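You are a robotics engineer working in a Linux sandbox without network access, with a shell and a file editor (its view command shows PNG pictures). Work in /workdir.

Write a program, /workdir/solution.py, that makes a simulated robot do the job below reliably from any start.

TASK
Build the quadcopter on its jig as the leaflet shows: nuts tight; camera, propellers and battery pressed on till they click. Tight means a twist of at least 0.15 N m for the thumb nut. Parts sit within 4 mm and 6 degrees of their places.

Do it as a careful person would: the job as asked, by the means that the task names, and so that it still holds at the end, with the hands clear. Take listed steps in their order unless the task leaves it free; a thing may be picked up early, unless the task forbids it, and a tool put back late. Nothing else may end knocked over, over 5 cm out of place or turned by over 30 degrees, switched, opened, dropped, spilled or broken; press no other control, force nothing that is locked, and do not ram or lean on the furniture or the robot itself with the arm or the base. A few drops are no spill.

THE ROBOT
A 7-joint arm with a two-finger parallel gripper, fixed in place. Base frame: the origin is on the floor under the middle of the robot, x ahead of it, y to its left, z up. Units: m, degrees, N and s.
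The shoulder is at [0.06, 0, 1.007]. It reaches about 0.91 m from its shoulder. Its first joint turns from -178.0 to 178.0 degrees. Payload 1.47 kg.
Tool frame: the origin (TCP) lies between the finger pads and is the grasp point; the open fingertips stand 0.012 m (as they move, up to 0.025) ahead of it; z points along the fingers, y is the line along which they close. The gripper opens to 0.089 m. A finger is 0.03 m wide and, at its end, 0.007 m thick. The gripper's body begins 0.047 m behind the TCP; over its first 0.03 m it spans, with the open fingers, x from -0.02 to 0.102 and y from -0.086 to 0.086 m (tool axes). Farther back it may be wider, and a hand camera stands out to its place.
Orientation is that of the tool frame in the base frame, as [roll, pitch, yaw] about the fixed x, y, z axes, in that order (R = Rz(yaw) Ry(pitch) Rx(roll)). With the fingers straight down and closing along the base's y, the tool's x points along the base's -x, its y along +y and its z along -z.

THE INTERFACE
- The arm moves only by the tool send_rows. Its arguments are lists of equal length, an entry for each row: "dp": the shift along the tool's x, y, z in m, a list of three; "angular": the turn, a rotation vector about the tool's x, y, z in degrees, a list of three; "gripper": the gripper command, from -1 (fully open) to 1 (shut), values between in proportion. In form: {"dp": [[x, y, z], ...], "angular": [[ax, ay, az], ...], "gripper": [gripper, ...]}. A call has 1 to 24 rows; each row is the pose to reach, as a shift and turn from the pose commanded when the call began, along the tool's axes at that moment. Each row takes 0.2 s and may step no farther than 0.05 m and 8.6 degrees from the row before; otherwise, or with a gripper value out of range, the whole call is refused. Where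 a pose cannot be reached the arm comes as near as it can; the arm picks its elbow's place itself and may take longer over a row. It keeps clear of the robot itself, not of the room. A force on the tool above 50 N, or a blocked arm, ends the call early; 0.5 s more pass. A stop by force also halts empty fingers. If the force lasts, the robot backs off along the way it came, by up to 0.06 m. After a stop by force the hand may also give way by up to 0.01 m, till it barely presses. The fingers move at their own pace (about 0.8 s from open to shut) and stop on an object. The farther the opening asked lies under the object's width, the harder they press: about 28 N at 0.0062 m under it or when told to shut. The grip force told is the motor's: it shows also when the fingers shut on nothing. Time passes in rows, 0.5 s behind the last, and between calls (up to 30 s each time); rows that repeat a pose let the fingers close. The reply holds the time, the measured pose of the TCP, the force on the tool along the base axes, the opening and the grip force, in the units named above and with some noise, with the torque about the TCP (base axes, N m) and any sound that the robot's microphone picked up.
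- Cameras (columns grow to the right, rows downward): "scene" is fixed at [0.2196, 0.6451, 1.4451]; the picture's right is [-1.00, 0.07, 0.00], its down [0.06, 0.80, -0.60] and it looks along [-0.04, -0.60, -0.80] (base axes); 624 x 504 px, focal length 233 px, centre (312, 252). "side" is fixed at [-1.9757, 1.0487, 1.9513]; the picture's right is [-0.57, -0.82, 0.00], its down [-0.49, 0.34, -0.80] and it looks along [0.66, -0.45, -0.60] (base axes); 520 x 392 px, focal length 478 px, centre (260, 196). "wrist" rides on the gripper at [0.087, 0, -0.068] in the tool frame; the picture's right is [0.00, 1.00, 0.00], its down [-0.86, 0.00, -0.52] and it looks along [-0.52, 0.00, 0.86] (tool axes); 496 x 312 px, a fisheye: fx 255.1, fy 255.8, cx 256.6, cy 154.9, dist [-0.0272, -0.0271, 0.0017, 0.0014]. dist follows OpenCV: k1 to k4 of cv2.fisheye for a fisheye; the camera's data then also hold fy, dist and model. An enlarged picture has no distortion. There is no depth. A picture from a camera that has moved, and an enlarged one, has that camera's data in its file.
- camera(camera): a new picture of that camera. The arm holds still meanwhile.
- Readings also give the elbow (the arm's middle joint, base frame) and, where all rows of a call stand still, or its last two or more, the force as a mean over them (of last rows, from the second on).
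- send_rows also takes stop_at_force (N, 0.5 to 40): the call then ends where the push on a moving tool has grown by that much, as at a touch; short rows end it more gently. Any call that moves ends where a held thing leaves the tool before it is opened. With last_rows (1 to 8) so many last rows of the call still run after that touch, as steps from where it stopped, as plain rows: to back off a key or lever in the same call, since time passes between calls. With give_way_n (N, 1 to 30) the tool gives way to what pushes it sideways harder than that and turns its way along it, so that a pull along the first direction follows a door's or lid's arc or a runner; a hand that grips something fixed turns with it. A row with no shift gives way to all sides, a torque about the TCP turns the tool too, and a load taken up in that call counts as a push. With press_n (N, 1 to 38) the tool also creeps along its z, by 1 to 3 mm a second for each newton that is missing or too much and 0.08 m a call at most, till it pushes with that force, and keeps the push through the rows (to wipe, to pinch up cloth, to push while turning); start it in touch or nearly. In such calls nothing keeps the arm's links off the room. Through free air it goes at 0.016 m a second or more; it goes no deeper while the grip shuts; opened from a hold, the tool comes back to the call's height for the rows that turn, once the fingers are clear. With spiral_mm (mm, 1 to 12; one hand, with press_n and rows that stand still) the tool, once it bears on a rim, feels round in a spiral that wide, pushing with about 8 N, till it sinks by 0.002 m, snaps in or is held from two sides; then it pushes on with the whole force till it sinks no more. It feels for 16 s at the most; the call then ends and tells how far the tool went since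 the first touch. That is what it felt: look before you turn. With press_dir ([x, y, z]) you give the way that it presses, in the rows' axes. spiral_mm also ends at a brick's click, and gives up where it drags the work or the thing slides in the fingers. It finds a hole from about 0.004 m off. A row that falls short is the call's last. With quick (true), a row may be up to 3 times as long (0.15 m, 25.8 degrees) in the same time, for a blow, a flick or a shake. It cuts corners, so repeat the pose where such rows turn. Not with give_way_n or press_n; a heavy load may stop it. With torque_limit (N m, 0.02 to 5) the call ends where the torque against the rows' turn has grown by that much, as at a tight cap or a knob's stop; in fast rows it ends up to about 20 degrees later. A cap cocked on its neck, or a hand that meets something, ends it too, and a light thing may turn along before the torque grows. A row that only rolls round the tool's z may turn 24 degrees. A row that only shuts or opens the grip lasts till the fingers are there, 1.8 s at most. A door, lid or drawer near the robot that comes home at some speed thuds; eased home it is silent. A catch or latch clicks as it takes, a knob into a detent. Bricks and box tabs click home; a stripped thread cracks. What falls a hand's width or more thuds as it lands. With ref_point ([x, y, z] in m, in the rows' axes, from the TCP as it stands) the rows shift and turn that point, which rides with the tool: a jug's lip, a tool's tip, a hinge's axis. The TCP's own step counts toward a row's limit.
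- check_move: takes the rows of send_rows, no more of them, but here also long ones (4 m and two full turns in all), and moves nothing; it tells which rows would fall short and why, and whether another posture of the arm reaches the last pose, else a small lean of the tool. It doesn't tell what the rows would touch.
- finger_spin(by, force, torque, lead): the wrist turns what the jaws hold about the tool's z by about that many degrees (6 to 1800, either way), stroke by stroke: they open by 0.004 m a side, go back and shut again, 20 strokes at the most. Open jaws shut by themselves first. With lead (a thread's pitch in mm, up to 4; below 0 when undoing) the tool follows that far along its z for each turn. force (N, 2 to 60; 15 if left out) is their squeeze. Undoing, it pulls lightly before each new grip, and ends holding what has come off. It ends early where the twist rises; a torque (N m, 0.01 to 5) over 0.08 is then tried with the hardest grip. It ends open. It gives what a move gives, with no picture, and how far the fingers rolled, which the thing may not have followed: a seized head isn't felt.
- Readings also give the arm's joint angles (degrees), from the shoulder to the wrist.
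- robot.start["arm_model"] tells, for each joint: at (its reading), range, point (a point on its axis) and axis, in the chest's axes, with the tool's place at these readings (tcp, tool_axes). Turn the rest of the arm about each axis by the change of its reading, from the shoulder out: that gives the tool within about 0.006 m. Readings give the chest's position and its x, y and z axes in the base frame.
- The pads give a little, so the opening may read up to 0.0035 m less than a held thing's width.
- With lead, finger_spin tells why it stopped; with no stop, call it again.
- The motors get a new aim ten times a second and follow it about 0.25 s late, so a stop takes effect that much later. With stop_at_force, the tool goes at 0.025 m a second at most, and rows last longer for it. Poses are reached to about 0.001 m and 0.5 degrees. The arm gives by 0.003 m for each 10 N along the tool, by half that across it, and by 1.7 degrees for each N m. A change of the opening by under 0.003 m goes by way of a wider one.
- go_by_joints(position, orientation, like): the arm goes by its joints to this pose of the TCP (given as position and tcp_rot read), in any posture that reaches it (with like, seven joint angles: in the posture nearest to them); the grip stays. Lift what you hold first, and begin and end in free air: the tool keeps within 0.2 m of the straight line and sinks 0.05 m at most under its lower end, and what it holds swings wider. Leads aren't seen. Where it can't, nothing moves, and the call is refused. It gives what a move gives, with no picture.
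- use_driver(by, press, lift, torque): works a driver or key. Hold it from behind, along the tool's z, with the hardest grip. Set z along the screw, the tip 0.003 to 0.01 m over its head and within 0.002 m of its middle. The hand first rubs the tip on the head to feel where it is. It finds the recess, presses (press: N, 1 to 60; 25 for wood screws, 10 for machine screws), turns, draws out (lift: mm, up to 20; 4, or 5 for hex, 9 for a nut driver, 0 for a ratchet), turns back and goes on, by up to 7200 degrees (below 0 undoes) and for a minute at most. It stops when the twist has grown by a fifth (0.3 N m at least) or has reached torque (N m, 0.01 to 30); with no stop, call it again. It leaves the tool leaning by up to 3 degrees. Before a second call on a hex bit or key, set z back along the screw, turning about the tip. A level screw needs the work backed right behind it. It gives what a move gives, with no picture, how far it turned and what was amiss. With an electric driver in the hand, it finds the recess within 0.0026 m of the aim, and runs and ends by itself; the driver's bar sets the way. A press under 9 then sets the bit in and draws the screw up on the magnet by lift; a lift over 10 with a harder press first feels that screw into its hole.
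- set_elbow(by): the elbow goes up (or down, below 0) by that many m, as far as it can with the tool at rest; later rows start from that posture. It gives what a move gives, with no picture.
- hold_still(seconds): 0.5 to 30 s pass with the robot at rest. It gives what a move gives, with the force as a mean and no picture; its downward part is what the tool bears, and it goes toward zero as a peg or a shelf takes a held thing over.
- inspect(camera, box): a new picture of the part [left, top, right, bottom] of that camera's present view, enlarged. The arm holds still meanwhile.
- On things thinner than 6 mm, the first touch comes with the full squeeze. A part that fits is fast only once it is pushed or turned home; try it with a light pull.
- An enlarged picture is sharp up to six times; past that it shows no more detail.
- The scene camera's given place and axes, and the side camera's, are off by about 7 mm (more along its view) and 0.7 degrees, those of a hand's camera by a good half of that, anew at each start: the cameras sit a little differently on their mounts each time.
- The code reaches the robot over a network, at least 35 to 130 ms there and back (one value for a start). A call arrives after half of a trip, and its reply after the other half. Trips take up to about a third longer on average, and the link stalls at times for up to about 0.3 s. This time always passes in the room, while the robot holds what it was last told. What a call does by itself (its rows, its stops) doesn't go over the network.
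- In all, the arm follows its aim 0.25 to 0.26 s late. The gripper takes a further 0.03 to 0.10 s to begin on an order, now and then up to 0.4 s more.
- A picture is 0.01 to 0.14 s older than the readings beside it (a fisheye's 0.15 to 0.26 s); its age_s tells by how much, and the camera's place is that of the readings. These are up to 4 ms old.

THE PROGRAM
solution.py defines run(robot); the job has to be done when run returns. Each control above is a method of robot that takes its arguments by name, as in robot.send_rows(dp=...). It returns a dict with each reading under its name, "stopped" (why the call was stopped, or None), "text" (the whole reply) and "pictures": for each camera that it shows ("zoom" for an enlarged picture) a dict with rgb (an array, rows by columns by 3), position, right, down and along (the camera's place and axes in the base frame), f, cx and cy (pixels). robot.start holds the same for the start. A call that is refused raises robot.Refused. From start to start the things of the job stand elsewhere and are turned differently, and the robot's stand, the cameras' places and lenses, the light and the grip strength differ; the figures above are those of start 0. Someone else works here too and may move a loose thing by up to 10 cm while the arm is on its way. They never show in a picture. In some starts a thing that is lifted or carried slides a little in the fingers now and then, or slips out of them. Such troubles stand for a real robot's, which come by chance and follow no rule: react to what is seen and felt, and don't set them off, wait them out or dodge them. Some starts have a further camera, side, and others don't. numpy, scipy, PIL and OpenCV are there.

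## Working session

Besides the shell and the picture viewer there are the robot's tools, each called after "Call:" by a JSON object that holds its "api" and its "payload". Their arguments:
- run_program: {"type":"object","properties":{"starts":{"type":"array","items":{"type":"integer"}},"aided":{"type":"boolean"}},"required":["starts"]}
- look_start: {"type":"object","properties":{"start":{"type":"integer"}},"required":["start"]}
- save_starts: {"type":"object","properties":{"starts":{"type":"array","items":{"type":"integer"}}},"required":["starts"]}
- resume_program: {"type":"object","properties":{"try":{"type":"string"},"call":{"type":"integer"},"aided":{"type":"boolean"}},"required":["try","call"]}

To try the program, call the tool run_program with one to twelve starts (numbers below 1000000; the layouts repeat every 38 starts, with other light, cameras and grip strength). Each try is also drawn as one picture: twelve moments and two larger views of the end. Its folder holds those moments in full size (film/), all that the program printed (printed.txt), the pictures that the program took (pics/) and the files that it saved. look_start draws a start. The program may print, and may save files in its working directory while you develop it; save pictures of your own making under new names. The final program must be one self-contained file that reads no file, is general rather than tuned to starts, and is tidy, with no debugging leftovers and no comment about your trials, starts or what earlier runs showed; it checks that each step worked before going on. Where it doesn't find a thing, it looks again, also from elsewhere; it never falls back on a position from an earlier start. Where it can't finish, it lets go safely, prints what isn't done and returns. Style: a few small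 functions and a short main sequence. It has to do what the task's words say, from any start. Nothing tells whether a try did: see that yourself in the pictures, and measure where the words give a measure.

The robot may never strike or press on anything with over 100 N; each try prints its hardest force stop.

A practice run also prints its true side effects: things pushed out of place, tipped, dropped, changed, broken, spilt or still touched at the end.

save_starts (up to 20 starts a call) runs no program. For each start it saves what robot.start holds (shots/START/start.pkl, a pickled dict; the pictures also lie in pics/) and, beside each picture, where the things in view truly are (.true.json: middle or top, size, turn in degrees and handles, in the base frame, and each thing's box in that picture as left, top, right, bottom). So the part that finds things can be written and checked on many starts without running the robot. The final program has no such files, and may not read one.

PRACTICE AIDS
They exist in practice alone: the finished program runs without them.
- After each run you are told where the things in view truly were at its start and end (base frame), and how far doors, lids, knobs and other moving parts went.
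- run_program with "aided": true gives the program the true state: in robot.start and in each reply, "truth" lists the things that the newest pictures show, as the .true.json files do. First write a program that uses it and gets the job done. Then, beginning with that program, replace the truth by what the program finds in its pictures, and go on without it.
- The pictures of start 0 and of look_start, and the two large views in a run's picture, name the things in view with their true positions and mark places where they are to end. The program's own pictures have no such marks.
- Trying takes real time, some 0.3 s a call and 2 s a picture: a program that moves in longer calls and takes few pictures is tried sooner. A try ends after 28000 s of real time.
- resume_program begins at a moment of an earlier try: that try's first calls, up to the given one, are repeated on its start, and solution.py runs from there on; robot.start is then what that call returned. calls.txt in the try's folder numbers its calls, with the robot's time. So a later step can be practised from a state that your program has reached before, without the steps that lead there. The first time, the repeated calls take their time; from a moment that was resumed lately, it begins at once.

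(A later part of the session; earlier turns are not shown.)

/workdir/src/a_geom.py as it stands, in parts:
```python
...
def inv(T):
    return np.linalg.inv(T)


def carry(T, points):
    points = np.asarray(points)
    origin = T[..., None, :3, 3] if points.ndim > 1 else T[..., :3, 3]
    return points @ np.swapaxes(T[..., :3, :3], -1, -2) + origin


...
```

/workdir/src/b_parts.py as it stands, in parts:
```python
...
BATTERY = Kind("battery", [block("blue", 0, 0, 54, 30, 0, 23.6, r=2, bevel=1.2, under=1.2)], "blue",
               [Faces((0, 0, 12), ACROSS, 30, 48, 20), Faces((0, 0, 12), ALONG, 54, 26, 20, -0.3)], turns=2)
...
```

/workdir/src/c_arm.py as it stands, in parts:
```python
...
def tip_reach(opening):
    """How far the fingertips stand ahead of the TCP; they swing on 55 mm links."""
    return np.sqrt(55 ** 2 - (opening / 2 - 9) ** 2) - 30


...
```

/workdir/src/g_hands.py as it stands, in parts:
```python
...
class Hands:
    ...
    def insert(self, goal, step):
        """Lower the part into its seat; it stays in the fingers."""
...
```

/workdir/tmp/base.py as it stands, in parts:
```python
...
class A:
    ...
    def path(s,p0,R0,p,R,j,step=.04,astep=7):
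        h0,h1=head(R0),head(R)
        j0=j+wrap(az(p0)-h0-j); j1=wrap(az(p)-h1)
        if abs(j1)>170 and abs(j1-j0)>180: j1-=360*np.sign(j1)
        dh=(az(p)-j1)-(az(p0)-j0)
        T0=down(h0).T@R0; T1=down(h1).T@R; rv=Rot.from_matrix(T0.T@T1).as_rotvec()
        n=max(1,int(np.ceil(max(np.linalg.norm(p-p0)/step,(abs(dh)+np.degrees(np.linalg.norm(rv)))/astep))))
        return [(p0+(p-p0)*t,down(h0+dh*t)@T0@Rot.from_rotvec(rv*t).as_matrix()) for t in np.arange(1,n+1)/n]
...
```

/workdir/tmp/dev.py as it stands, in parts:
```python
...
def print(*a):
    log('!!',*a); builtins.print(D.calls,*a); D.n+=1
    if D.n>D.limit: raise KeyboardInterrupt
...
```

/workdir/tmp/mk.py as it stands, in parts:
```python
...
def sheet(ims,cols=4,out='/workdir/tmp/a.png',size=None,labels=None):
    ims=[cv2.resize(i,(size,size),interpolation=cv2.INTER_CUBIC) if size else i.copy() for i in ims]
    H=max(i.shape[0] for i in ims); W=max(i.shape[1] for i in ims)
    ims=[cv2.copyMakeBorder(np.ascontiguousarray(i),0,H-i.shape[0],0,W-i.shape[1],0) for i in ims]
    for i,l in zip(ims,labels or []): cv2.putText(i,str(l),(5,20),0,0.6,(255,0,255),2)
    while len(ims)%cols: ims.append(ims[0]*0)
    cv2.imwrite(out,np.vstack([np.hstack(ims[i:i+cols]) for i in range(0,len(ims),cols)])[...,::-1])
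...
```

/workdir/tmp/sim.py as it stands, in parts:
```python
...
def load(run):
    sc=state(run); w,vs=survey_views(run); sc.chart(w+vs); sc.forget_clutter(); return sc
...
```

```bash
cd /workdir; awk '$1>=305 && $1<=318' runs/017_start1/out.txt | cut -c1-260; echo; awk '$1>=350 && $1<=358' runs/017_start7/out.txt | cut -c1-260; grep -n '' runs/017_start1/calls.txt | sed -n '1,4p' | cut -c1-300
```

```text
 305  517.0   . send_rows 2 {} z790.6 F [0.1, 0.3, 0.4] M [0.03, -0.01, 0.01] o21.2 g0  
 306  518.4   . send_rows 4 {} z803.3 F [-0.4, -0.6, 0.4] M [0.01, -0.02, 0.01] o21.2 g0  
 307  519.3   . send_rows 2 {} z820.6 F [-0.3, 0.6, 0.1] M [-0.01, 0.02, 0.01] o21.2 g0  
 308  521.1   . send_rows 6 {} z856.3 F [-0.9, -0.1, 0.1] M [-0.01, 0.02, 0.02] o88.5 g0  
 309  522.2   . set_elbow 0 {'by': 0.3} z855.8 F [0.4, 0.0, 0.5] M [0.02, 0.0, 0.0] o88.5 g0  out of reach, approached as far as the arm can: row 1
 310  523.3   . send_rows 3 {} z856.8 F [-0.2, 0.3, 0.4] M [0.0, -0.03, -0.02] o88.5 g0  
 312  526.0   . send_rows 10 {} z863.3 F [0.1, -0.2, 0.0] M [0.0, 0.01, 0.04] o88.5 g0  
 313  526.0 check True 0.80 0.80 [-0.2  -0.48  0.67] [-0.   0.  -0.5] 88 TRUE d[-0.5  0.2  0.3] t0
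 313  526.0 BUILT red motor arm [-0.2  -0.48 -0.  ] [-0.   0.  -0.5] TRUE d[-0.5  0.2  0.3] t0
 313  526.0 ==== STEP 4 yellow motor arm real 660 cpu 62 mem 487
 314  528.2   . send_rows 10 {} z847.0 F [-0.2, 1.0, -0.5] M [0.02, -0.02, 0.01] o88.5 g0  out of reach, approached as far as the arm can: row 6 (row 6: joint 1 at its end (1 is at the shoulder); short by 0.028 m and 3.0 degrees)
 314  528.2 !! the arm did not get to its goal: out of reach
 315  529.2   . send_rows 6 {} z847.5 F [0.4, 0.2, 0.1] M [-0.03, -0.01, 0.0] o88.5 g0  out of reach, approached as far as the arm can: row 2 (row 2: joint 1 at its end (1 is at the shoulder); short by 0.034 m and 4.0 degrees)
 315  529.2 !! the arm did not get to its goal: out of reach
 316  530.2   . send_rows 6 {} z847.6 F [-0.5, 0.2, -0.3] M [-0.01, 0.0, 0.03] o88.5 g0  out of reach, approached as far as the arm can: row 2 (row 2: joint 1 at its end (1 is at the shoulder); short by 0.034 m and 4.0 degrees)
 316  530.2 !! the arm did not get to its goal: out of reach
 317  531.3   . send_rows 6 {} z847.3 F [0.3, -0.1, -0.9] M [0.04, -0.01, 0.0] o88.5 g0  out of reach, approached as far as the arm can: row 2 (row 2: joint 1 at its end (1 is at the shoulder); short by 0.034 m and 4.0 degrees)
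 317  531.3 !! the arm did not get to its goal: out of reach
 318  532.3   . send_rows 6 {} z846.8 F [0.3, 0.4, 0.3] M [0.0, -0.03, -0.01] o88.5 g0  out of reach, approached as far as the arm can: row 2 (row 2: joint 1 at its end (1 is at the shoulder); short by 0.034 m and 4.0 degrees)
 318  532.3 !! the arm did not get to its goal: out of reach

 350  673.6   . send_rows 12 {'stop_at_force': 2.5} z787.5 F [-0.4, -0.1, 0.6] M [-0.01, 0.02, -0.03] o24.1 g28 STOP row 7: touch 
 350  673.6    left 11.7
 351  678.8   . send_rows 21 {} z794.1 F [0.1, 0.2, -0.5] M [-0.01, -0.04, -0.02] o24.1 g28  
 352  679.7   . set_elbow 0 {'by': 0.3} z794.1 F [0.0, -0.2, 0.5] M [0.0, 0.02, 0.01] o24.1 g29  out of reach, approached as far as the arm can: row 1
 353  680.8   . send_rows 3 {} z792.1 F [0.1, -0.6, -0.2] M [0.02, 0.01, 0.02] o24.1 g28  
 354  680.8 held 93 0.02  | 0.62 d[0. 0. 0.] r[0.1 0.  0. ] | 0.63 d[-0.1  0.   0.1] r[ 1.  -0.5 -0.4] 
 355  682.4   . send_rows 11 {'stop_at_force': 2.5} z787.5 F [0.8, 0.4, -0.5] M [-0.03, 0.0, -0.04] o24.1 g28 STOP row 4: touch 
 355  682.4    left 11.7
 356  684.4   . send_rows 13 {} z814.9 F [-0.2, -0.5, -0.2] M [-0.01, -0.02, -0.02] o24.1 g28  out of reach, approached as far as the arm can: row 5 (row 5: joint 1 at its end (1 is at the shoulder); short by 0.005 m and 6.0 degrees)
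 356  684.4 !! the arm did not get to its goal: out of reach
 357  685.9   . send_rows 14 {} z814.5 F [-0.3, -0.2, -1.4] M [-0.02, -0.02, 0.0] o24.1 g28  out of reach, approached as far as the arm can: row 3 (row 3: joint 1 at its end (1 is at the shoulder); short by 0.004 m and 8.0 degrees)
 357  685.9 !! the arm did not get to its goal: out of reach
 358  687.2   . send_rows 8 {} z814.4 F [-0.3, -0.1, -1.0] M [-0.01, 0.0, 0.01] o24.1 g28  out of reach, approached as far as the arm can: row 2 (row 2: joint 1 at its end (1 is at the shoulder); short by 0.006 m and 6.0 degrees)
 358  687.2 !! the arm did not get to its goal: out of reach
1:1 0.1 s camera
2:2 1.7 s send_rows
3:3 4.9 s go_by_joints
4:4 6.1 s send_rows
```

```bash
cd /workdir; grep -c set_elbow runs/017_start*/out.txt | tr '\n' ' '; echo; awk '$1>=352 && $1<=380' runs/017_start11/out.txt | cut -c1-200; tmp/lg 017_start11 150 | awk '$1>=380 && $1<=500' | grep -E 'pick|left|!!'
```

```text
runs/017_start0/out.txt:10 runs/017_start1/out.txt:6 runs/017_start10/out.txt:10 runs/017_start11/out.txt:10 runs/017_start4/out.txt:8 runs/017_start5/out.txt:2 runs/017_start6/out.txt:4 runs/017_start7/out.txt:8 runs/017_start8/out.txt:1 runs/017_start9/out.txt:4 
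 353  593.0   . send_rows 13 {} z879.6 F [1.1, 0.3, 0.2] M [0.0, 0.01, -0.02] o88.8 g0  
 354  593.0 check True 0.91 0.91 [ 0.42 -0.16  0.31] [-0.  -0.   0.2] 95 TRUE d[-0.2 -0.   0.5] t0
 354  593.0 BUILT speed controller [ 0.42 -0.16  0.  ] [-0.  -0.   0.2] TRUE d[-0.2 -0.   0.5] t0
 354  593.0 ==== STEP 7 flight controller real 777 cpu 61 mem 511
 355  597.0   . send_rows 15 {} z844.5 F [-0.9, 0.3, 0.1] M [0.02, -0.03, 0.0] o88.8 g0  
 357  600.4   . send_rows 13 {} z861.5 F [-0.1, 0.5, 0.0] M [0.0, 0.01, -0.01] o88.8 g0  
 358  600.4 find flight controller fit1.03 at[ 91. 234.   8.] t0 TRUE d[-0.  -0.2  0.1] t0 [96, 97]
 358  600.4 pick flight controller w41 m1.30 drop1.0 pitch0 roll0 tip[ 0.  0. -1.] to [-1. -0. 29.]
 359  606.5   . send_rows 22 {} z824.4 F [-0.3, 0.4, 0.6] M [-0.04, 0.03, -0.02] o48.8 g0  
 360  609.7   . send_rows 13 {} z807.2 F [0.2, 0.6, 0.1] M [-0.05, 0.02, -0.01] o48.8 g0  
 361  611.1   . set_elbow 0 {'by': 0.3} z807.5 F [-0.4, -0.2, -0.6] M [0.0, -0.01, 0.0] o48.8 g0  out of reach, approached as far as the arm can: row 1
 362  612.3   . send_rows 3 {} z806.3 F [-1.1, -0.3, -0.2] M [-0.01, -0.02, 0.0] o48.8 g0  
 363  612.3 confirm True 98 [ 0.1  0.1 -0.4] [-0.1 -0.   0. ]
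 364  613.6   . send_rows 3 {'stop_at_force': 5} z796.5 F [0.3, 0.1, 0.8] M [0.0, 0.0, -0.05] o48.8 g0  
 365  614.8   . send_rows 3 {'stop_at_force': 5} z787.7 F [-0.1, -0.4, 0.3] M [-0.02, 0.01, -0.02] o48.8 g0  
 366  616.5   . send_rows 9 {'stop_at_force': 4.0} z785.1 F [-0.6, 0.2, 1.7] M [-0.03, -0.01, -0.05] o48.8 g0 STOP row 5: touch 
 366  616.5    left 10.8
 367  617.3   . send_rows 1 {} z814.8 F [0.3, -0.4, -0.4] M [-0.04, -0.02, 0.02] o48.8 g0  
 367  617.3 !! the fingers met something at the flight controller
 368  620.1   . send_rows 9 {} z836.5 F [0.4, 0.2, 0.3] M [0.0, -0.03, 0.02] o88.7 g0  
 370  622.6   . send_rows 9 {} z859.7 F [1.2, -0.4, 0.1] M [0.02, 0.01, 0.02] o88.7 g0  
 371  622.6 find flight controller fit0.99 at[ 92. 234.   8.] t0 TRUE d[ 0.   0.3 -0.1] t0 [99, 100]
 371  622.6 pick flight controller w41 m1.30 drop1.0 pitch0 roll0 tip[ 0.  0. -1.] to [-1. -0. 29.]
 372  625.5   . send_rows 6 {} z809.0 F [0.0, -0.7, 0.0] M [0.02, 0.02, -0.02] o48.9 g0  
 373  625.5 confirm True 101 [ 0.02  0.04 -0.12] [0.1 0.  0. ]
 374  626.9   . send_rows 3 {'stop_at_force': 5} z797.8 F [0.0, 0.3, -0.1] M [-0.01, -0.04, -0.01] o48.9 g0  
 375  628.1   . send_rows 3 {'stop_at_force': 5} z788.4 F [0.7, -0.5, 0.3] M [0.0, 0.03, -0.05] o48.9 g0  
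 376  629.7   . send_rows 9 {'stop_at_force': 4.0} z784.9 F [-0.3, 0.3, 1.1] M [-0.02, -0.04, -0.05] o48.9 g0 STOP row 5: touch 
 376  629.7    left 10.2
 377  630.5   . send_rows 1 {} z813.2 F [0.2, -0.1, -0.5] M [0.0, -0.01, 0.03] o48.9 g0  
 377  630.5 !! the fingers met something at the flight controller
 378  632.9   . send_rows 9 {} z836.8 F [-0.5, 0.4, -0.5] M [-0.03, 0.02, -0.03] o88.9 g0  
 380  635.3   . send_rows 8 {} z844.0 F [0.1, 0.4, 0.0] M [-0.01, 0.0, 0.0] o88.9 g0  
 381  635.3 pick flight controller w41 m1.30 drop1.0 pitch0 roll0 tip[ 0.  0. -1.] to [-1. -0. 29.]
 386  642.2    left 9.8
 387  643.0 !! the fingers met something at the flight controller
 391  647.8 pick flight controller w41 m1.30 drop1.0 pitch0 roll0 tip[ 0.  0. -1.] to [-1. -0. 29.]
 396  654.9    left 10.4
 397  655.6 !! the fingers met something at the flight controller
 401  660.5 pick flight controller w41 m1.30 drop1.0 pitch0 roll0 tip[ 0.  0. -1.] to [-1. -0. 29.]
 406  667.6    left 10.1
 407  668.4 !! the fingers met something at the flight controller
 411  673.2 pick flight controller w41 m1.30 drop1.0 pitch0 roll0 tip[ 0.  0. -1.] to [-1. -0. 29.]
 416  680.2    left 10.5
 417  681.0 !! the fingers met something at the flight controller
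 421  685.8 pick flight controller w41 m1.30 drop1.0 pitch0 roll0 tip[ 0.  0. -1.] to [-1. -0. 29.]
 426  692.4    left 10.7
 427  693.2 !! the fingers met something at the flight controller
 431  698.2 pick flight controller w41 m1.30 drop1.0 pitch0 roll0 tip[ 0.  0. -1.] to [-1. -0. 29.]
 436  705.9    left 10.4
 437  706.6 !! the fingers met something at the flight controller
 441  712.0 pick flight controller w41 m1.30 drop1.0 pitch0 roll0 tip[ 0.  0. -1.] to [-1. -0. 29.]
 446  720.0    left 10.4
 447  720.8 !! the fingers met something at the flight controller
 451  725.8 pick flight controller w41 m1.30 drop1.0 pitch0 roll0 tip[ 0.  0. -1.] to [-1. -0. 29.]
 456  734.0    left 10.4
 457  734.8 !! the fingers met something at the flight controller
 461  739.8 pick flight controller w41 m1.30 drop1.0 pitch0 roll0 tip[ 0.  0. -1.] to [-1. -0. 29.]
 466  749.0    left -0.3
 476  764.7    left 0.3
 487  780.8 pick camera w19 m1.32 drop0.0 pitch0 roll0 tip[0. 0. 9.] to [68.  0. 13.]
 493  793.6    left 0.1
```

```bash
cd /workdir; awk '$1>=1140' runs/017_start10/out.txt | cut -c1-220; cat tmp/mk.py
```

```text
1140 1687.8   . send_rows 14 {} z899.1 F [0.6, -0.2, 0.2] M [-0.02, 0.01, 0.02] o88.2 g0  
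1141 1687.8 check True 0.85 0.85 [1.   0.46 0.08] [ 0.  -0.  -0.1] 168 TRUE d[ 0.1 -0.1  1.3] t0
1141 1687.8 free fit [0.95 0.51 0.1 ] [ 0.6  0.4 -0.1]
1141 1687.8 BUILT yellow propeller [ 0. -0.  0.] [ 0.  0. -0.] TRUE d[ 0.6 -1.   1.3] t0
1141 1687.8 ==== STEP 18 battery real 3144 cpu 90 mem 490
1142 1691.9   . send_rows 14 {} z841.7 F [-0.4, 0.1, -0.4] M [-0.02, 0.02, -0.04] o88.2 g0  
1144 1695.4   . send_rows 14 {} z872.2 F [0.5, 0.0, -0.9] M [-0.02, -0.01, -0.02] o88.2 g0  
1145 1695.4 find battery fit1.01 at[-12.  90.  11.] t2  [169, 170]
1145 1695.4 pick battery w30 m1.33 drop0.0 pitch0 roll0 tip[0. 0. 6.] to [-1.  0. 49.]
1146 1701.8   . send_rows 22 {} z839.9 F [1.1, 0.0, 0.2] M [0.01, 0.06, 0.0] o37.4 g0  
1147 1705.2   . send_rows 14 {} z810.8 F [0.4, 0.0, -0.4] M [0.01, -0.01, -0.01] o37.4 g0  
1148 1705.2 confirm True 171 [ 0.15 -0.04 -0.04] [-0.2 -0.5  0.1]
1149 1706.6   . send_rows 3 {'stop_at_force': 5} z801.6 F [-0.7, 0.1, 0.3] M [0.03, 0.01, -0.03] o37.4 g0  
1150 1707.8   . send_rows 3 {'stop_at_force': 5} z792.0 F [-1.0, -0.1, 0.1] M [0.01, 0.03, 0.0] o37.4 g0  
1151 1710.1   . send_rows 9 {'stop_at_force': 4.0} z777.5 F [0.2, 1.2, 0.2] M [0.05, 0.02, 0.01] o37.4 g0  
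1151 1710.1    left -0.5
1152 1711.3   . send_rows 2 {} z777.6 F [-0.6, 0.2, -0.2] M [0.02, 0.02, -0.01] o30.3 g28  
1153 1712.5   . send_rows 3 {} z789.1 F [-0.7, -0.5, -0.5] M [0.01, -0.02, -0.02] o30.3 g27  
1154 1716.9   . send_rows 19 {} z839.3 F [0.3, 0.1, -1.2] M [-0.02, 0.0, 0.0] o30.3 g28  
1155 1716.9 held 172 0.13  | 0.62 d[-0.1  0.1  0.1] r[ 0.9  0.1 -0.2] | 0.66 d[-0.3 -0.   0.3] r[ 1.8  0.  -0.2] 
1156 1718.2   . send_rows 2 {} z840.2 F [-0.6, 0.9, -1.3] M [-0.06, 0.02, -0.01] o30.3 g28  
1157 1718.9   . send_rows 1 {} z838.3 F [0.4, -0.8, -0.8] M [0.01, 0.02, 0.0] o30.3 g28  
1158 1719.7   . send_rows 1 {} z836.1 F [-1.1, -0.1, -1.3] M [0.0, 0.01, -0.01] o30.3 g28  
1159 1720.5   . send_rows 1 {} z834.6 F [-0.6, 0.0, -0.9] M [0.0, -0.01, -0.03] o30.3 g28  
1160 1722.6   . send_rows 6 {'stop_at_force': 7} z828.3 F [-0.6, -0.1, -0.1] M [0.02, 0.06, 0.01] o30.3 g28 STOP row 6: touch 
1160 1722.6    left 3.1
1160 1722.6 inserted [-0.09  0.47  1.59] [ 0.1 -0.1 -0. ]
1161 1724.2   . send_rows 5 {'stop_at_force': 9} z828.2 F [0.2, -0.9, 1.0] M [-0.04, 0.06, -0.03] o30.3 g28 STOP row 5: touch 
1161 1724.2    left 6.9
1162 1726.2   . send_rows 6 {'stop_at_force': 14} z828.1 F [-0.3, -0.3, 2.2] M [-0.03, 0.07, 0.0] o30.3 g28 STOP row 6: touch 
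1162 1726.2    left 8.6
1163 1728.2   . send_rows 7 {'stop_at_force': 20} z827.3 F [-4.7, -3.3, 20.0] M [-0.22, 0.47, 0.05] o29.9 g28  heard: snap
1163 1728.2    left 9.9
1164 1730.6   . send_rows 2 {} z828.1 F [-0.1, 1.0, 0.1] M [0.01, 0.01, -0.02] o38.5 g0  heard: pop
1165 1731.8   . send_rows 3 {} z830.9 F [0.5, -0.1, 0.5] M [0.01, 0.01, 0.02] o38.5 g0  
1166 1732.8   . send_rows 2 {} z849.9 F [0.0, -0.3, 1.0] M [-0.02, 0.0, -0.03] o38.5 g0  
1166 1732.8 !! the battery is not in its seat
1167 1734.8   . send_rows 7 {} z898.8 F [-0.7, 0.4, -0.9] M [-0.03, -0.02, 0.0] o88.7 g0  
1169 1738.2   . send_rows 13 {} z913.2 F [-0.2, 0.2, 0.0] M [0.01, 0.0, 0.02] o88.7 g0  
1170 1738.2 find battery fit0.76 at[-1.  1. 61.] t2 TRUE d[ -0.   -0.1 -10.9] t1 [173, 174]
1170 1738.2 pick battery w30 m1.32 drop0.0 pitch0 roll0 tip[0.  0.  6.3] to [-1.  0. 49.]
1171 1741.8   . send_rows 13 {} z860.2 F [0.6, 0.0, 0.0] M [-0.02, -0.02, -0.02] o37.9 g0  
1172 1743.4   . set_elbow 0 {'by': 0.3} z860.4 F [0.8, -0.3, 0.3] M [0.03, 0.03, -0.02] o37.9 g0  out of reach, approached as far as the arm can: row 1
1173 1744.6   . send_rows 3 {} z860.2 F [0.1, 0.1, -0.1] M [-0.02, -0.04, 0.0] o37.9 g0  
1174 1744.6 confirm True 175 [-0.04  0.4   0.26] [1.2 0.  0.1]
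1175 1746.0   . send_rows 3 {'stop_at_force': 5} z851.2 F [-0.2, -0.3, -0.8] M [0.0, -0.03, 0.0] o37.9 g0  
1176 1747.3   . send_rows 3 {'stop_at_force': 5} z842.4 F [0.3, -0.2, 0.4] M [0.0, 0.01, -0.02] o37.9 g0  
1177 1749.6   . send_rows 9 {'stop_at_force': 4.0} z828.5 F [0.1, -0.5, -0.4] M [0.04, -0.01, 0.0] o37.9 g0  
1177 1749.6    left 0.2
1178 1751.0   . send_rows 2 {} z828.3 F [0.5, 0.3, -0.2] M [0.0, 0.02, -0.02] o29.9 g28  
1179 1752.2   . send_rows 3 {} z840.9 F [0.8, -0.3, -0.9] M [0.0, -0.02, 0.0] o29.9 g28  
1180 1753.8   . send_rows 5 {} z839.5 F [-0.2, -0.1, -0.5] M [0.0, 0.01, 0.02] o29.9 g28  
1181 1753.8 held 176 0.28  | 0.57 d[-0.1 -0.  -0.2] r[ 0.   0.3 -0.1] | 0.60 d[-0.2  0.   5.2] r[ 0.3  7.3 -0. ] 
1182 1755.1   . send_rows 2 {} z839.4 F [0.3, 0.1, -0.8] M [-0.05, -0.01, -0.02] o29.9 g28  
1183 1755.9   . send_rows 1 {} z838.0 F [0.1, -0.3, -0.6] M [-0.02, -0.02, 0.02] o29.9 g28  
1184 1756.7   . send_rows 1 {} z836.2 F [0.8, 0.2, -0.6] M [-0.01, -0.01, -0.03] o29.9 g28  
1185 1757.5   . send_rows 1 {} z834.7 F [-0.3, -0.6, -1.3] M [0.01, -0.02, 0.02] o29.9 g28  
1186 1759.3   . send_rows 6 {'stop_at_force': 7} z828.1 F [-2.2, -1.8, 4.2] M [-0.05, 0.03, -0.03] o29.9 g28  
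1186 1759.3    left 2.4
1186 1759.3 inserted [0.14 0.17 0.94] [ 0.1 -0.   0. ]
1187 1760.9   . send_rows 4 {'stop_at_force': 9} z828.2 F [-0.8, -0.2, 1.8] M [-0.04, 0.03, 0.01] o29.9 g28 STOP row 4: touch 
1187 1760.9    left 7.1
1188 1762.8   . send_rows 6 {'stop_at_force': 14} z828.1 F [-0.3, -1.1, 2.1] M [-0.03, 0.01, 0.01] o29.9 g28 STOP row 6: touch 
1188 1762.8    left 8.6
1189 1765.0   . send_rows 7 {'stop_at_force': 20} z828.1 F [-1.4, -0.9, 2.8] M [-0.07, 0.09, -0.02] o29.9 g28 STOP row 7: touch 
1189 1765.0    left 10.7
1189 1765.0 !! the battery does not click
1190 1769.2   . send_rows 15 {} z783.5 F [-0.1, 0.6, -0.8] M [0.01, 0.03, -0.02] o29.9 g28  
1191 1769.2 held 177 0.03  | 0.60 d[ 0. -0. -0.] r[ 0.1 -0.1 -0.1] | 0.62 d[-0.1 -0.1  0.1] r[ 0.1 -0.1  0.1] 
1192 1772.2   . send_rows 11 {'stop_at_force': 2.5} z769.9 F [-0.1, -0.2, 0.4] M [-0.04, -0.04, -0.01] o29.9 g28 STOP row 11: touch 
1192 1772.2    left 2.5
1193 1773.6   . send_rows 2 {} z769.9 F [-0.4, 0.1, -0.6] M [-0.01, -0.03, 0.0] o38.0 g0  
1194 1774.8   . send_rows 3 {} z783.3 F [0.1, -0.6, -0.1] M [-0.01, -0.01, -0.02] o38.0 g0  
1195 1775.8   . send_rows 2 {} z801.5 F [-0.2, 0.5, -0.2] M [0.02, 0.04, 0.03] o38.0 g0  
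1195 1775.8 parked battery fit0.76 at[152.  16.   3.] t0 
1196 1778.8   . send_rows 9 {} z840.5 F [0.5, -0.2, 0.1] M [0.0, -0.02, -0.03] o88.8 g0  
1198 1782.7   . send_rows 15 {} z857.7 F [0.1, 0.1, 0.2] M [-0.03, 0.0, -0.04] o88.8 g0  
1199 1782.7 find battery fit0.99 at[150.  16.   3.] t3  [178, 179]
1199 1782.7 pick battery w30 m1.32 drop0.0 pitch0 roll0 tip[0. 0. 6.] to [-1.  0. 49.]
1200 1786.2   . send_rows 11 {} z802.2 F [0.1, -0.2, 0.2] M [-0.02, -0.02, 0.04] o38.1 g0  
1201 1786.2 confirm True 180 [-0.04  0.03  0.01] [ 0.2  0.1 -0. ]
1202 1787.7   . send_rows 3 {'stop_at_force': 5} z792.4 F [0.5, -0.4, 0.2] M [0.01, -0.01, -0.02] o38.1 g0  
1203 1788.8   . send_rows 3 {'stop_at_force': 5} z784.2 F [0.1, 0.9, 0.0] M [0.0, 0.03, 0.03] o38.1 g0  
1204 1791.3   . send_rows 9 {'stop_at_force': 4.0} z770.1 F [0.2, 0.4, 0.0] M [0.02, -0.01, -0.01] o38.1 g0  
1204 1791.3    left 0.2
1205 1792.7   . send_rows 2 {} z770.0 F [0.0, 0.5, 1.1] M [0.04, 0.01, 0.02] o30.1 g28  
1206 1794.1   . send_rows 4 {} z782.2 F [-0.2, 0.0, -0.8] M [0.02, 0.0, 0.01] o30.1 g28  
1207 1798.0   . send_rows 16 {} z841.0 F [0.3, -0.2, -1.0] M [0.03, -0.05, -0.04] o30.2 g28  
1208 1798.0 held 181 0.09  | 0.59 d[-0.   0.   0.1] r[-0.2  0.4 -0.3] | 0.57 d[-0.7 -0.3  0.7] r[-0.8  0.3  0.4] 
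1209 1799.2   . send_rows 2 {} z840.4 F [0.6, 0.7, -1.2] M [0.03, -0.01, 0.01] o30.2 g28  
1210 1800.0   . send_rows 1 {} z838.4 F [-0.3, 0.1, -0.8] M [0.0, -0.02, 0.02] o30.2 g28  
1211 1800.8   . send_rows 1 {} z837.2 F [0.0, -0.7, -0.8] M [0.0, -0.02, 0.05] o30.2 g28  
1212 1801.5   . send_rows 1 {} z835.1 F [-0.1, 0.8, -1.3] M [0.01, -0.02, 0.0] o30.2 g28  
1213 1803.3   . send_rows 6 {'stop_at_force': 7} z827.8 F [0.3, 1.6, 4.4] M [-0.16, 0.19, -0.02] o30.2 g28  heard: snap
1213 1803.3    left 2.1
1213 1803.3 inserted [0.   0.31 0.58] [ 0.1  0.4 -0.2]
1214 1804.9   . send_rows 2 {} z827.7 F [0.9, -0.4, 0.8] M [0.0, -0.01, -0.02] o38.1 g0  
1215 1806.3   . send_rows 4 {} z841.3 F [0.6, 0.2, -0.4] M [-0.02, -0.03, -0.01] o38.1 g0  
1216 1807.3   . send_rows 2 {} z858.9 F [0.0, -0.2, -0.2] M [-0.01, 0.0, 0.0] o38.1 g0  
1217 1809.9   . send_rows 7 {} z896.6 F [-0.7, -0.2, 0.0] M [-0.03, 0.0, -0.04] o88.8 g0  
1219 1813.3   . send_rows 13 {} z914.2 F [0.4, 0.8, 0.5] M [-0.03, 0.01, -0.01] o88.8 g0  
1220 1813.3 check True 0.58 0.67 [-0.18  0.24 -0.16] [-0.   0.  -0.2] 183 TRUE d[ -0.5  -0.1 -10.2] t1
1220 1813.3 free fit [-0.6  -0.27 -0.35] [-1.3  1.4 -0.4]
1220 1813.3 BUILT battery [ 0. -0. -0.] [ 0. -0.  0.] TRUE d[ -0.8  -0.1 -10.2] t1
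1221 1815.2   . send_rows 4 {} z1002.6 F [0.5, -0.8, -0.1] M [0.0, 0.01, 0.0] o88.8 g0  
1221 1815.2 END real 3366 cpu 96
import pickle,sys,cv2,numpy as np
def sheet(ims,cols=4,out='/workdir/tmp/a.png',size=None,labels=None):
    ims=[cv2.resize(i,(size,size),interpolation=cv2.INTER_CUBIC) if size else i.copy() for i in ims]
    H=max(i.shape[0] for i in ims); W=max(i.shape[1] for i in ims)
    ims=[cv2.copyMakeBorder(np.ascontiguousarray(i),0,H-i.shape[0],0,W-i.shape[1],0) for i in ims]
    for i,l in zip(ims,labels or []): cv2.putText(i,str(l),(5,20),0,0.6,(255,0,255),2)
    while len(ims)%cols: ims.append(ims[0]*0)
    cv2.imwrite(out,np.vstack([np.hstack(ims[i:i+cols]) for i in range(0,len(ims),cols)])[...,::-1])
if __name__=='__main__':
    L=pickle.load(open(sys.argv[1],'rb')); idx=eval(sys.argv[2])
    sheet([L[i]['rgb'] for i in idx],labels=[f"{i} {L[i].get('tag','')}" for i in idx],cols=int(sys.argv[3]) if len(sys.argv)>3 else 4,size=int(sys.argv[4]) if len(sys.argv)>4 else None)
```

```bash
cd /workdir; cat > tmp/vs.py <<'E'
import sys,cv2
sys.path.insert(0,'/workdir/tmp')
from mk import sheet
ims=[cv2.imread('/workdir/runs/%s/v%03d.jpg'%(sys.argv[1],i))[...,::-1] for i in eval(sys.argv[2])]
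sheet(ims,cols=int(sys.argv[3]) if len(sys.argv)>3 else 3,size=int(sys.argv[4]) if len(sys.argv)>4 else None)
E
python tmp/vs.py 017_start11 "[96,97,98]" 3 480
```

```text
(no output)
```

View /workdir/tmp/a.png

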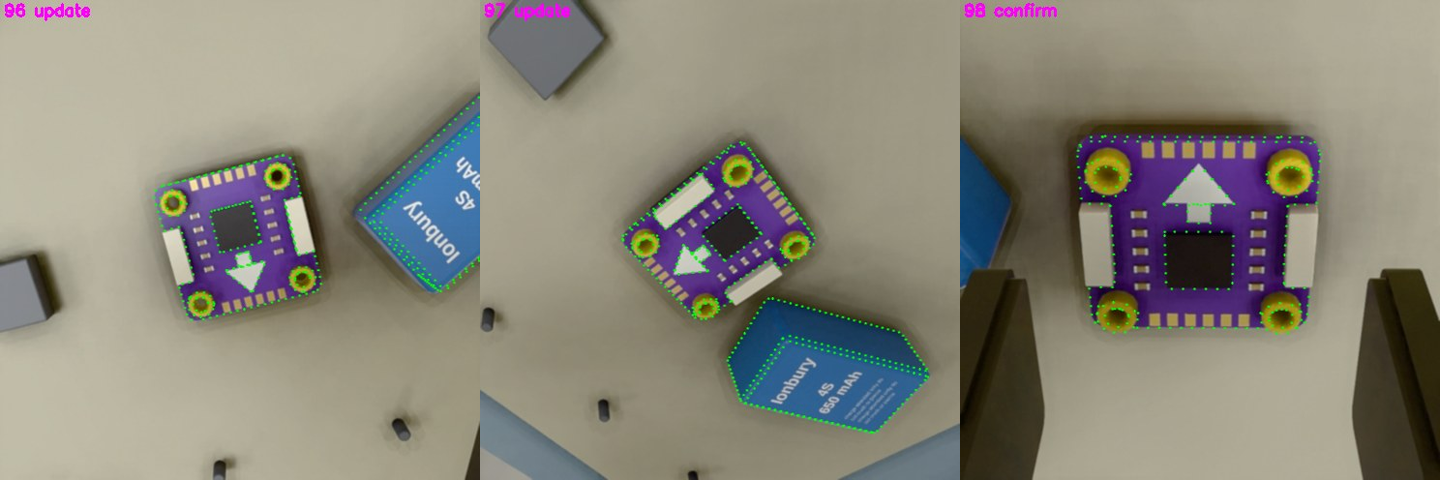

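```bash
cd /workdir; cat tmp/lib.py; cat > tmp/t1.py <<'E'
import sys,pickle; sys.path.insert(0,'/workdir/tmp')
from lib import *
for n in (98,101,104,122,125):
    p=pickle.load(open('/workdir/runs/017_start11/p%03d.pkl'%n,'rb'))
    T=[t[1] for t in p['things'] if t[0]=='battery'][0]
    q=carry(inv(p['tool'])@T,BATTERY.shape.points); q=q[abs(q[:,0])<16]
    k=np.argsort(abs(q[:,1]))[:1]; print(n,p['opening'],q[k],q[:,2].min(),p['tool'][2,3], tip_reach(49))
E
python tmp/t1.py
```

```text
import pickle,sys,time,os
sys.path.insert(0,'/workdir/tmp')
from mk import sheet
for _f in ('a_geom','b_parts','c_arm','d_vision','e_bench','f_grips','g_hands','h_job'):
    if os.path.exists(f'/workdir/src/{_f}.py'): exec(compile(open(f'/workdir/src/{_f}.py').read(),_f,'exec'))
np.set_printoptions(precision=2,suppress=True,linewidth=150)
STARTS=(0,1,2,4,5,6,7,8,9,10,11)
def pics(s): return pickle.load(open(f'/workdir/runs/008_start{s}/log.pkl','rb'))
def start(s): return pickle.load(open(f'/workdir/shots/{s}/start.pkl','rb'))
def overlay(v,items,scale=1,gamma=.75):
    im=cv2.resize(v.rgb,None,fx=scale,fy=scale,interpolation=cv2.INTER_CUBIC); im=(255*(im/255.)**gamma).astype(np.uint8)
    for sh,T in items:
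        k,out,ci,co=sh.outline(carry(inv(T),v.eye))
        for u,a,b in zip((v.project(sh.points[k],T)+.5)*scale-.5,ci,co):
            if abs(u).max()<5000: cv2.circle(im,(int(u[0]*16),int(u[1]*16)),6,(0,255,0) if a!=b else (255,0,255),-1,cv2.LINE_AA,4)
    return im
PAL=np.array([(0,0,0),(90,120,150),(190,170,110),(30,30,30),(150,150,150),(255,255,255),(0,0,0),(0,0,80),(255,0,0),(255,120,0),(200,150,0),(0,0,0),(255,255,0),(0,200,0),(0,200,200),(0,60,255),(160,0,255)],np.uint8)
def classes(v):
    p=v.planes.astype(int).copy(); p[0]=60; p[6]=0; p[7]=0; p[11]=0; im=PAL[p.argmax(0)]; im[p.argmax(0)==0]=(255,150,255); return im
KINDS={k.name:k for k in [JIG,*CARDS,*SEARCH_ORDER]}
def rd(run): return run if '/' in run else '/workdir/runs/'+run
def pk(run,i): return pickle.load(open(f'{rd(run)}/p{i:03d}.pkl','rb'))
def view(run,i,holding=False):
    d=pk(run,i); p=dict(d['picture']); p['rgb']=cv2.imdecode(p['rgb'],1); v=View(p,d['T'].copy(),d['gains']); v.d=d; v.index=i
    v.in_front=[(finger_solids(d['opening']),d['tool'])]
    if not d['held']: v.hidden|=v.mask(*v.in_front[0])
    return v
def state(run,name='C',things=None):
    st=pickle.load(open(f'{rd(run)}/state{name}.pkl','rb')); sc=Scene.__new__(Scene); sc.things=[]
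    for n,T,l,p in things or st['things']: t=Thing(KINDS[n],T,l); t.parked=p; sc.things.append(t)
    sc.jig=sc.things[0]; sc.table=sc.jig.T[2,3]-8; sc.backdrop=Relief(st['frame'],st['heights'].astype(np.float32)); sc.clear=Relief(st['frame'],st['clear'].astype(np.float32)); sc.bare=Relief(st['frame'],0*sc.clear.heights); sc.st=st; sc.reserve()
    return sc
def ps(T): return '%s %s'%(T[:3,3].round(2),turn_of(T).round(1))
def gs(g):
    if not g: return 'None'
    h,l=heading_and_lean(g.G); pl=(pose(turn=(0,0,-h))@pose(l))[:3,3]
    return 'w%.0f m%.2f drop%.1f pitch%.0f roll%.0f tip%s'%(g.faces.width,g.merit,g.drop,pl[1],pl[0],carry(g.G,(0,0,tip_reach(g.faces.width))).round(1))
98 48.800000000000004 [[  2.62 -37.93  41.73]] 39.67711632020307 806.3000000000001 22.77073052365298
101 48.9 [[  4.05 -37.31  44.15]] 41.697508043784865 809.0 22.77073052365298
104 48.7 [[  2.47 -37.86  42.3 ]] 39.732103226466045 807.2 22.77073052365298
122 48.7 [[  1.99 -40.07  42.37]] 39.83813211410842 807.6999999999999 22.77073052365298
125 48.599999999999994 [[  0.21 -40.94  42.83]] 40.898745134423535 807.5 22.77073052365298
--
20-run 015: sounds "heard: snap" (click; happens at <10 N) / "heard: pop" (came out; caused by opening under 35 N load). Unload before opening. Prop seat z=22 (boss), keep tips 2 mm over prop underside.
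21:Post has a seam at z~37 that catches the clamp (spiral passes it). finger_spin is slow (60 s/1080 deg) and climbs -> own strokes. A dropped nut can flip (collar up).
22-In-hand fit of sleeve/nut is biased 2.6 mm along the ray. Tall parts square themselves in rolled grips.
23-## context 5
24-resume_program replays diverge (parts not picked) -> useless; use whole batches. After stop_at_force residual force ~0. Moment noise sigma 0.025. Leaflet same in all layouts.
```

```bash
cd /workdir; f() { awk -v a=$2 -v b=$3 '$1>=a && $1<=b' runs/017_start$1/out.txt | grep -vE '\. send_rows [0-9]+ \{\} .*g0 *$' | sed -e "s/send_rows//; s/'stop_at_force'/saf/" | cut -c1-${4:-190}; echo; }; f 5 216 225; f 6 290 300; f 8 127 136; f 8 176 215
```

```text
 216  373.2 find red motor arm fit0.82 at[ 164. -275.   13.] t0 TRUE d[ 0.3 -0.1  0.2] t0 [64, 65]
 216  373.2 pick red motor arm w14 m0.87 drop0.0 pitch0 roll0 tip[-60.    0.    3.2] to [ 66. -75.  13.]
 218  379.0 confirm True 66 [0.   0.19 0.23] [ 0.5 -0.   0. ]
 219  380.3   .  3 {saf: 5} z796.0 F [-0.4, -0.2, 0.5] M [0.01, 0.03, 0.02] o21.8 g0  
 220  381.5   .  3 {saf: 5} z788.5 F [-1.1, -0.6, 0.4] M [0.0, 0.01, 0.02] o21.8 g0  
 221  383.9   .  9 {saf: 4.0} z775.2 F [-0.1, 0.6, -0.1] M [0.0, 0.0, -0.01] o21.8 g0  
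 221  383.9    left 1.0
 222  385.3   .  2 {} z776.7 F [-1.1, -0.4, 3.9] M [0.02, -0.03, 0.01] o7.9 g28  
 225  388.6 !! the red motor arm was not caught

 291  488.9 find clamp plate fit1.06 at[-143.   39.    2.] t0 TRUE d[-0.2 -0.1  0.5] t0 [83, 84]
 291  488.9 pick clamp plate w44 m0.74 drop0.0 pitch0 roll0 tip[0.  0.  0.8] to [ 0. -0. 19.]
 293  492.1 confirm True 85 [ 0.08 -0.06 -0.21] [ 0.   0.5 -0. ]
 294  494.2   .  3 {saf: 5} z786.2 F [-0.9, -1.0, 0.2] M [0.02, -0.01, -0.01] o52.1 g0  
 295  496.1   .  3 {saf: 5} z777.8 F [-0.3, -0.5, -0.1] M [-0.02, 0.02, 0.0] o52.1 g0  
 296  498.5   .  9 {saf: 4.0} z764.1 F [0.1, -0.6, -0.1] M [0.01, 0.03, -0.03] o52.1 g0  
 296  498.5    left 0.4
 297  499.8   .  2 {} z768.6 F [0.2, 1.5, 4.3] M [-0.06, -0.07, 0.0] o33.6 g28  
 300  503.5 !! the clamp plate was not caught

 127  235.3 find yellow motor arm fit0.89 at[ -84. -267.   13.] t0 TRUE d[0.3 0.  0.1] t0 [44, 45]
 127  235.3 pick yellow motor arm w14 m0.92 drop0.0 pitch0 roll0 tip[-60.   0.   3.] to [-67. -76.  13.]
 129  238.9 confirm True 46 [ 0.   -0.1   0.21] [ 0.1 -0.  -0. ]
 130  240.4   .  3 {saf: 5} z797.1 F [0.6, -0.8, -0.5] M [0.02, -0.01, -0.01] o21.6 g0  
 131  241.6   .  3 {saf: 5} z787.9 F [-0.1, -0.8, 0.6] M [0.0, 0.01, 0.0] o21.6 g0  
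 132  244.0   .  9 {saf: 4.0} z775.3 F [-0.5, -0.5, 0.7] M [0.0, 0.0, 0.0] o21.6 g0  
 132  244.0    left 1.2
 133  245.4   .  2 {} z777.1 F [0.4, -2.4, 3.6] M [0.04, -0.02, -0.05] o8.0 g28  
 136  248.9 !! the yellow motor arm was not caught

 176  316.6 held 56 0.24  | 0.79 d[-0.2  0.  -0.1] r[0.8 0.3 0.1] | 0.77 d[-0.4  0.   0.4] r[ 1.2 -0.1  0. ] TRUE d[-0.3  0.1  0.2] t1
 177  317.9   .  2 {} z801.0 F [0.6, -0.2, 0.5] M [0.01, 0.0, 0.0] o13.9 g28  
 178  318.8   .  1 {} z799.6 F [0.0, -0.1, -0.3] M [0.03, 0.04, -0.02] o13.9 g28  
 179  319.6   .  1 {} z798.4 F [0.0, 0.1, 0.1] M [0.0, 0.04, 0.01] o13.9 g28  
 180  320.4   .  1 {} z797.4 F [0.6, -0.9, -0.1] M [0.03, 0.02, 0.0] o13.9 g28  
 181  322.4   .  6 {saf: 7} z789.4 F [-1.3, -2.0, 4.7] M [-0.08, 0.08, -0.01] o13.9 g28  
 181  322.4    left 2.1
 181  322.4 inserted [0.06 0.31 0.62] [-0. -0. -0.]
 188  332.8 check False 0.72 0.76 [-0.89 -4.45  1.07] [ 0.   0.  -3.1] 58 TRUE d[-0.4 -2.1  1.3] t1
 192  339.7 !! the red motor arm is not in its seat
 196  347.9 find red motor arm fit0.84 at[-40.  47.  29.] t1 TRUE d[ 0.4  0.4 -0.2] t1 [61, 62]
 196  347.9 pick red motor arm w14 m0.91 drop0.0 pitch0 roll0 tip[-60.   0.   3.] to [-67.  76.  13.]
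 198  351.7 confirm True 63 [-0.14  0.12 -0.38] [ 0.   0.2 -0. ]
 199  353.2   .  3 {saf: 5} z813.3 F [-0.1, 0.3, -0.3] M [0.01, -0.04, 0.04] o21.5 g0  
 200  354.4   .  3 {saf: 5} z804.5 F [0.1, 0.7, 0.4] M [-0.01, -0.03, 0.0] o21.5 g0  
 201  356.8   .  9 {saf: 4.0} z790.0 F [-1.0, -0.2, 0.2] M [-0.02, 0.0, -0.01] o21.5 g0  
 201  356.8    left -0.4
 202  358.2   .  2 {} z790.5 F [0.9, -0.3, -0.1] M [-0.04, -0.02, -0.01] o14.1 g27  
 203  359.6   .  4 {} z803.1 F [0.9, -0.1, -0.2] M [-0.01, 0.04, -0.02] o14.1 g27  
 204  361.3   .  5 {} z801.0 F [1.0, 0.2, 0.1] M [-0.02, -0.02, -0.02] o14.1 g28  
 205  361.3 held 64 0.19  | 0.78 d[-0.1  0.1 -0.1] r[-0.7 -0.1 -0. ] | 0.80 d[-0.1  0.1 -0.1] r[-1.  -0.1  0. ] TRUE d[ 0.  -0.3  0. ] t1
 206  362.6   .  2 {} z801.1 F [-0.3, -0.8, -0.1] M [0.02, -0.01, 0.01] o14.1 g28  
 207  363.4   .  1 {} z799.9 F [0.3, -0.6, -0.6] M [0.02, 0.03, 0.03] o14.1 g28  
 208  364.2   .  1 {} z797.6 F [-0.6, -0.9, -0.8] M [0.01, 0.01, 0.0] o14.1 g28  
 209  365.1   .  1 {} z796.7 F [0.0, 0.8, 0.0] M [0.04, 0.03, 0.03] o14.1 g28  
 210  366.9   .  6 {saf: 7} z789.1 F [-1.4, 0.0, 2.1] M [0.05, 0.13, 0.0] o14.1 g28  
 210  366.9    left 2.0
 210  366.9 inserted [ 0.77 -0.18  0.44] [ 0.2  0.1 -0.1]
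```

```bash
cd /workdir; f() { awk -v a=$2 -v b=$3 '$1>=a && $1<=b' runs/017_start$1/out.txt | grep -vE '\. send_rows [0-9]+ \{\} .*g0 *$' | sed -e "s/send_rows//; s/'stop_at_force'/saf/" | cut -c1-${4:-190}; echo; }; f 5 255 308 330
```

```text
 256  438.2 confirm True 75 [-0.08 -0.14 -0.38] [-0.5  0.2 -0.1]
 257  439.5   .  3 {saf: 5} z792.9 F [-0.2, 0.2, 0.0] M [0.01, -0.01, -0.03] o22.6 g0  
 258  440.7   .  3 {saf: 5} z784.0 F [-0.2, -0.5, -0.6] M [-0.02, 0.02, 0.05] o22.6 g0  
 259  443.1   .  9 {saf: 4.0} z771.4 F [0.5, -0.5, 0.3] M [-0.01, -0.02, 0.01] o22.6 g0  
 259  443.1    left 0.9
 260  444.4   .  2 {} z771.3 F [-0.2, -0.7, -0.4] M [0.03, 0.01, 0.01] o14.1 g28  
 261  445.8   .  4 {} z784.3 F [0.3, 0.4, 0.4] M [0.01, 0.02, 0.06] o14.1 g28  
 262  449.4   .  15 {} z800.3 F [-0.9, 0.2, -0.6] M [0.05, -0.01, -0.04] o14.1 g28  
 263  449.4 held 76 0.19  | 0.69 d[ 0.1 -0.   0.1] r[-0.3 -0.6  0.1] | 0.59 d[-1.7  0.  -0.6] r[-0.8  1.9 -0. ] TRUE d[-0.  -0.1  0.6] t1
 264  450.7   .  2 {} z799.5 F [-0.5, 0.5, -0.6] M [0.01, 0.04, 0.03] o14.1 g28  
 265  451.4   .  1 {} z798.0 F [0.6, 0.9, -0.1] M [0.04, 0.03, 0.03] o14.1 g28  
 266  452.2   .  1 {} z796.0 F [-0.1, -0.5, -0.5] M [0.01, 0.01, 0.01] o14.1 g28  
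 267  453.0   .  1 {} z795.0 F [0.0, 0.4, -0.1] M [0.03, 0.0, 0.0] o14.1 g28  
 268  454.5   .  6 {saf: 7} z792.0 F [-0.6, -0.3, 0.7] M [-0.04, 0.0, -0.01] o14.1 g28 STOP row 5: touch 
 268  454.5    left 5.8
 269  471.4   .  2 {'press_n': 8, 'spiral_mm': 2} z787.4 F [-1.2, -3.1, 8.1] M [0.01, 0.01, -0.03] o14.1 g28  the tool went since the first touch: [-0.0006, -0.0004, -0.0046]
 270  472.2   .  1 {} z787.4 F [-1.3, -1.0, 7.8] M [0.0, -0.02, 0.09] o14.1 g28  
 271  473.0   .  1 {saf: 7} z787.3 F [-1.6, -2.0, 10.8] M [0.0, 0.0, 0.04] o14.1 g28  
 271  473.0    left 1.1
 271  473.0 inserted [-0.44 -1.42 -0.12] [-0.  -0.2 -0.8]
 278  483.8 check False 0.21 0.22 [-0.79 -0.27  0.  ] [ 0.  -0.  -0.7] 78 TRUE d[4.2 7.2 5.4] t7
 282  490.9 !! the yellow motor arm is not in its seat
 286  498.6 find yellow motor arm fit0.79 at[33. 44. 32.] t7 TRUE d[-0.1 -0.5  0.5] t7 [81, 82]
 286  498.6 pick yellow motor arm w14 m1.07 drop0.0 pitch0 roll0 tip[-46.   0.   0.] to [66. 76. 13.]
 289  507.7 confirm True 83 [ 0.03  0.04 -0.25] [-0.2  0.3  0.1]
 290  509.1   .  3 {saf: 5} z813.7 F [0.4, -0.6, -0.3] M [0.01, -0.02, 0.02] o21.9 g0  
 291  510.2   .  3 {saf: 5} z804.9 F [-0.3, 0.0, 0.0] M [-0.01, 0.02, 0.01] o21.9 g0  
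 292  512.6   .  9 {saf: 4.0} z791.0 F [-0.2, -0.4, -0.3] M [0.01, 0.01, -0.05] o21.9 g0  
 292  512.6    left -0.2
 293  514.0   .  2 {} z791.0 F [-0.9, -0.3, 0.7] M [-0.01, 0.01, 0.01] o14.2 g28  
 294  515.2   .  3 {} z804.1 F [-0.4, -0.5, -0.1] M [-0.02, -0.01, 0.03] o14.2 g28  
 295  517.0   .  6 {} z798.0 F [-0.2, -0.6, -0.4] M [-0.01, -0.02, -0.01] o14.2 g28  
 296  517.0 held 84 0.13  | 0.76 d[-0.1 -0.  -0.1] r[-0.  -0.1  0.1] | 0.76 d[-0.1 -0.  -0. ] r[-0.1 -0.2  0.1] TRUE d[0.4 0.1 0.6] t0
 297  518.2   .  2 {} z797.9 F [-0.4, -0.2, 0.2] M [0.04, -0.02, 0.01] o14.2 g28  
 298  519.0   .  1 {} z797.4 F [-0.1, -0.1, 1.1] M [0.06, 0.01, 0.0] o14.2 g28  
 299  519.7   .  1 {} z796.6 F [-0.3, 0.0, 1.8] M [0.1, -0.01, -0.03] o14.2 g28  
 300  520.5   .  1 {} z796.1 F [-0.1, -0.8, 5.4] M [0.14, 0.01, 0.05] o14.2 g28  
 301  521.7   .  8 {saf: 7} z794.8 F [-1.1, -0.3, 1.0] M [0.1, 0.03, 0.01] o14.2 g28 STOP row 3: touch 
 301  521.7    left 11.1
 302  538.9   .  2 {'press_n': 8, 'spiral_mm': 2} z789.7 F [0.3, -0.9, 7.7] M [0.23, 0.02, 0.0] o14.2 g28  the tool went since the first touch: [0.0012, -0.0011, -0.0048]
 303  540.5   .  5 {} z793.1 F [-0.4, 0.1, 0.5] M [0.03, 0.02, -0.03] o14.2 g28  
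 304  540.5 held 85 0.09  | 0.68 d[0.1 0.  0.1] r[ 0.3 -3.2 -0. ] | 0.77 d[ 0.1 -0.  -0.6] r[ 0.4 -3.8 -0. ] TRUE d[ 0.1 -0.4  1.1] t4
 305  541.6   .  2 {} z798.0 F [0.2, 0.2, -0.5] M [0.01, -0.02, 0.02] o14.2 g28  
 306  542.4   .  1 {} z796.7 F [0.2, 1.0, -0.2] M [-0.01, 0.02, 0.02] o14.2 g28  
 307  543.2   .  1 {} z795.1 F [-0.2, -0.8, 0.0] M [0.0, -0.02, -0.03] o14.2 g27  
 308  544.0   .  1 {} z792.8 F [0.8, 0.5, -0.9] M [0.02, -0.02, 0.01] o14.2 g28  
```

```bash
cd /workdir; python tmp/vs.py 017_start5 "[76,77,78,81,82,84]" 3 440
```

```text
(no output)
```

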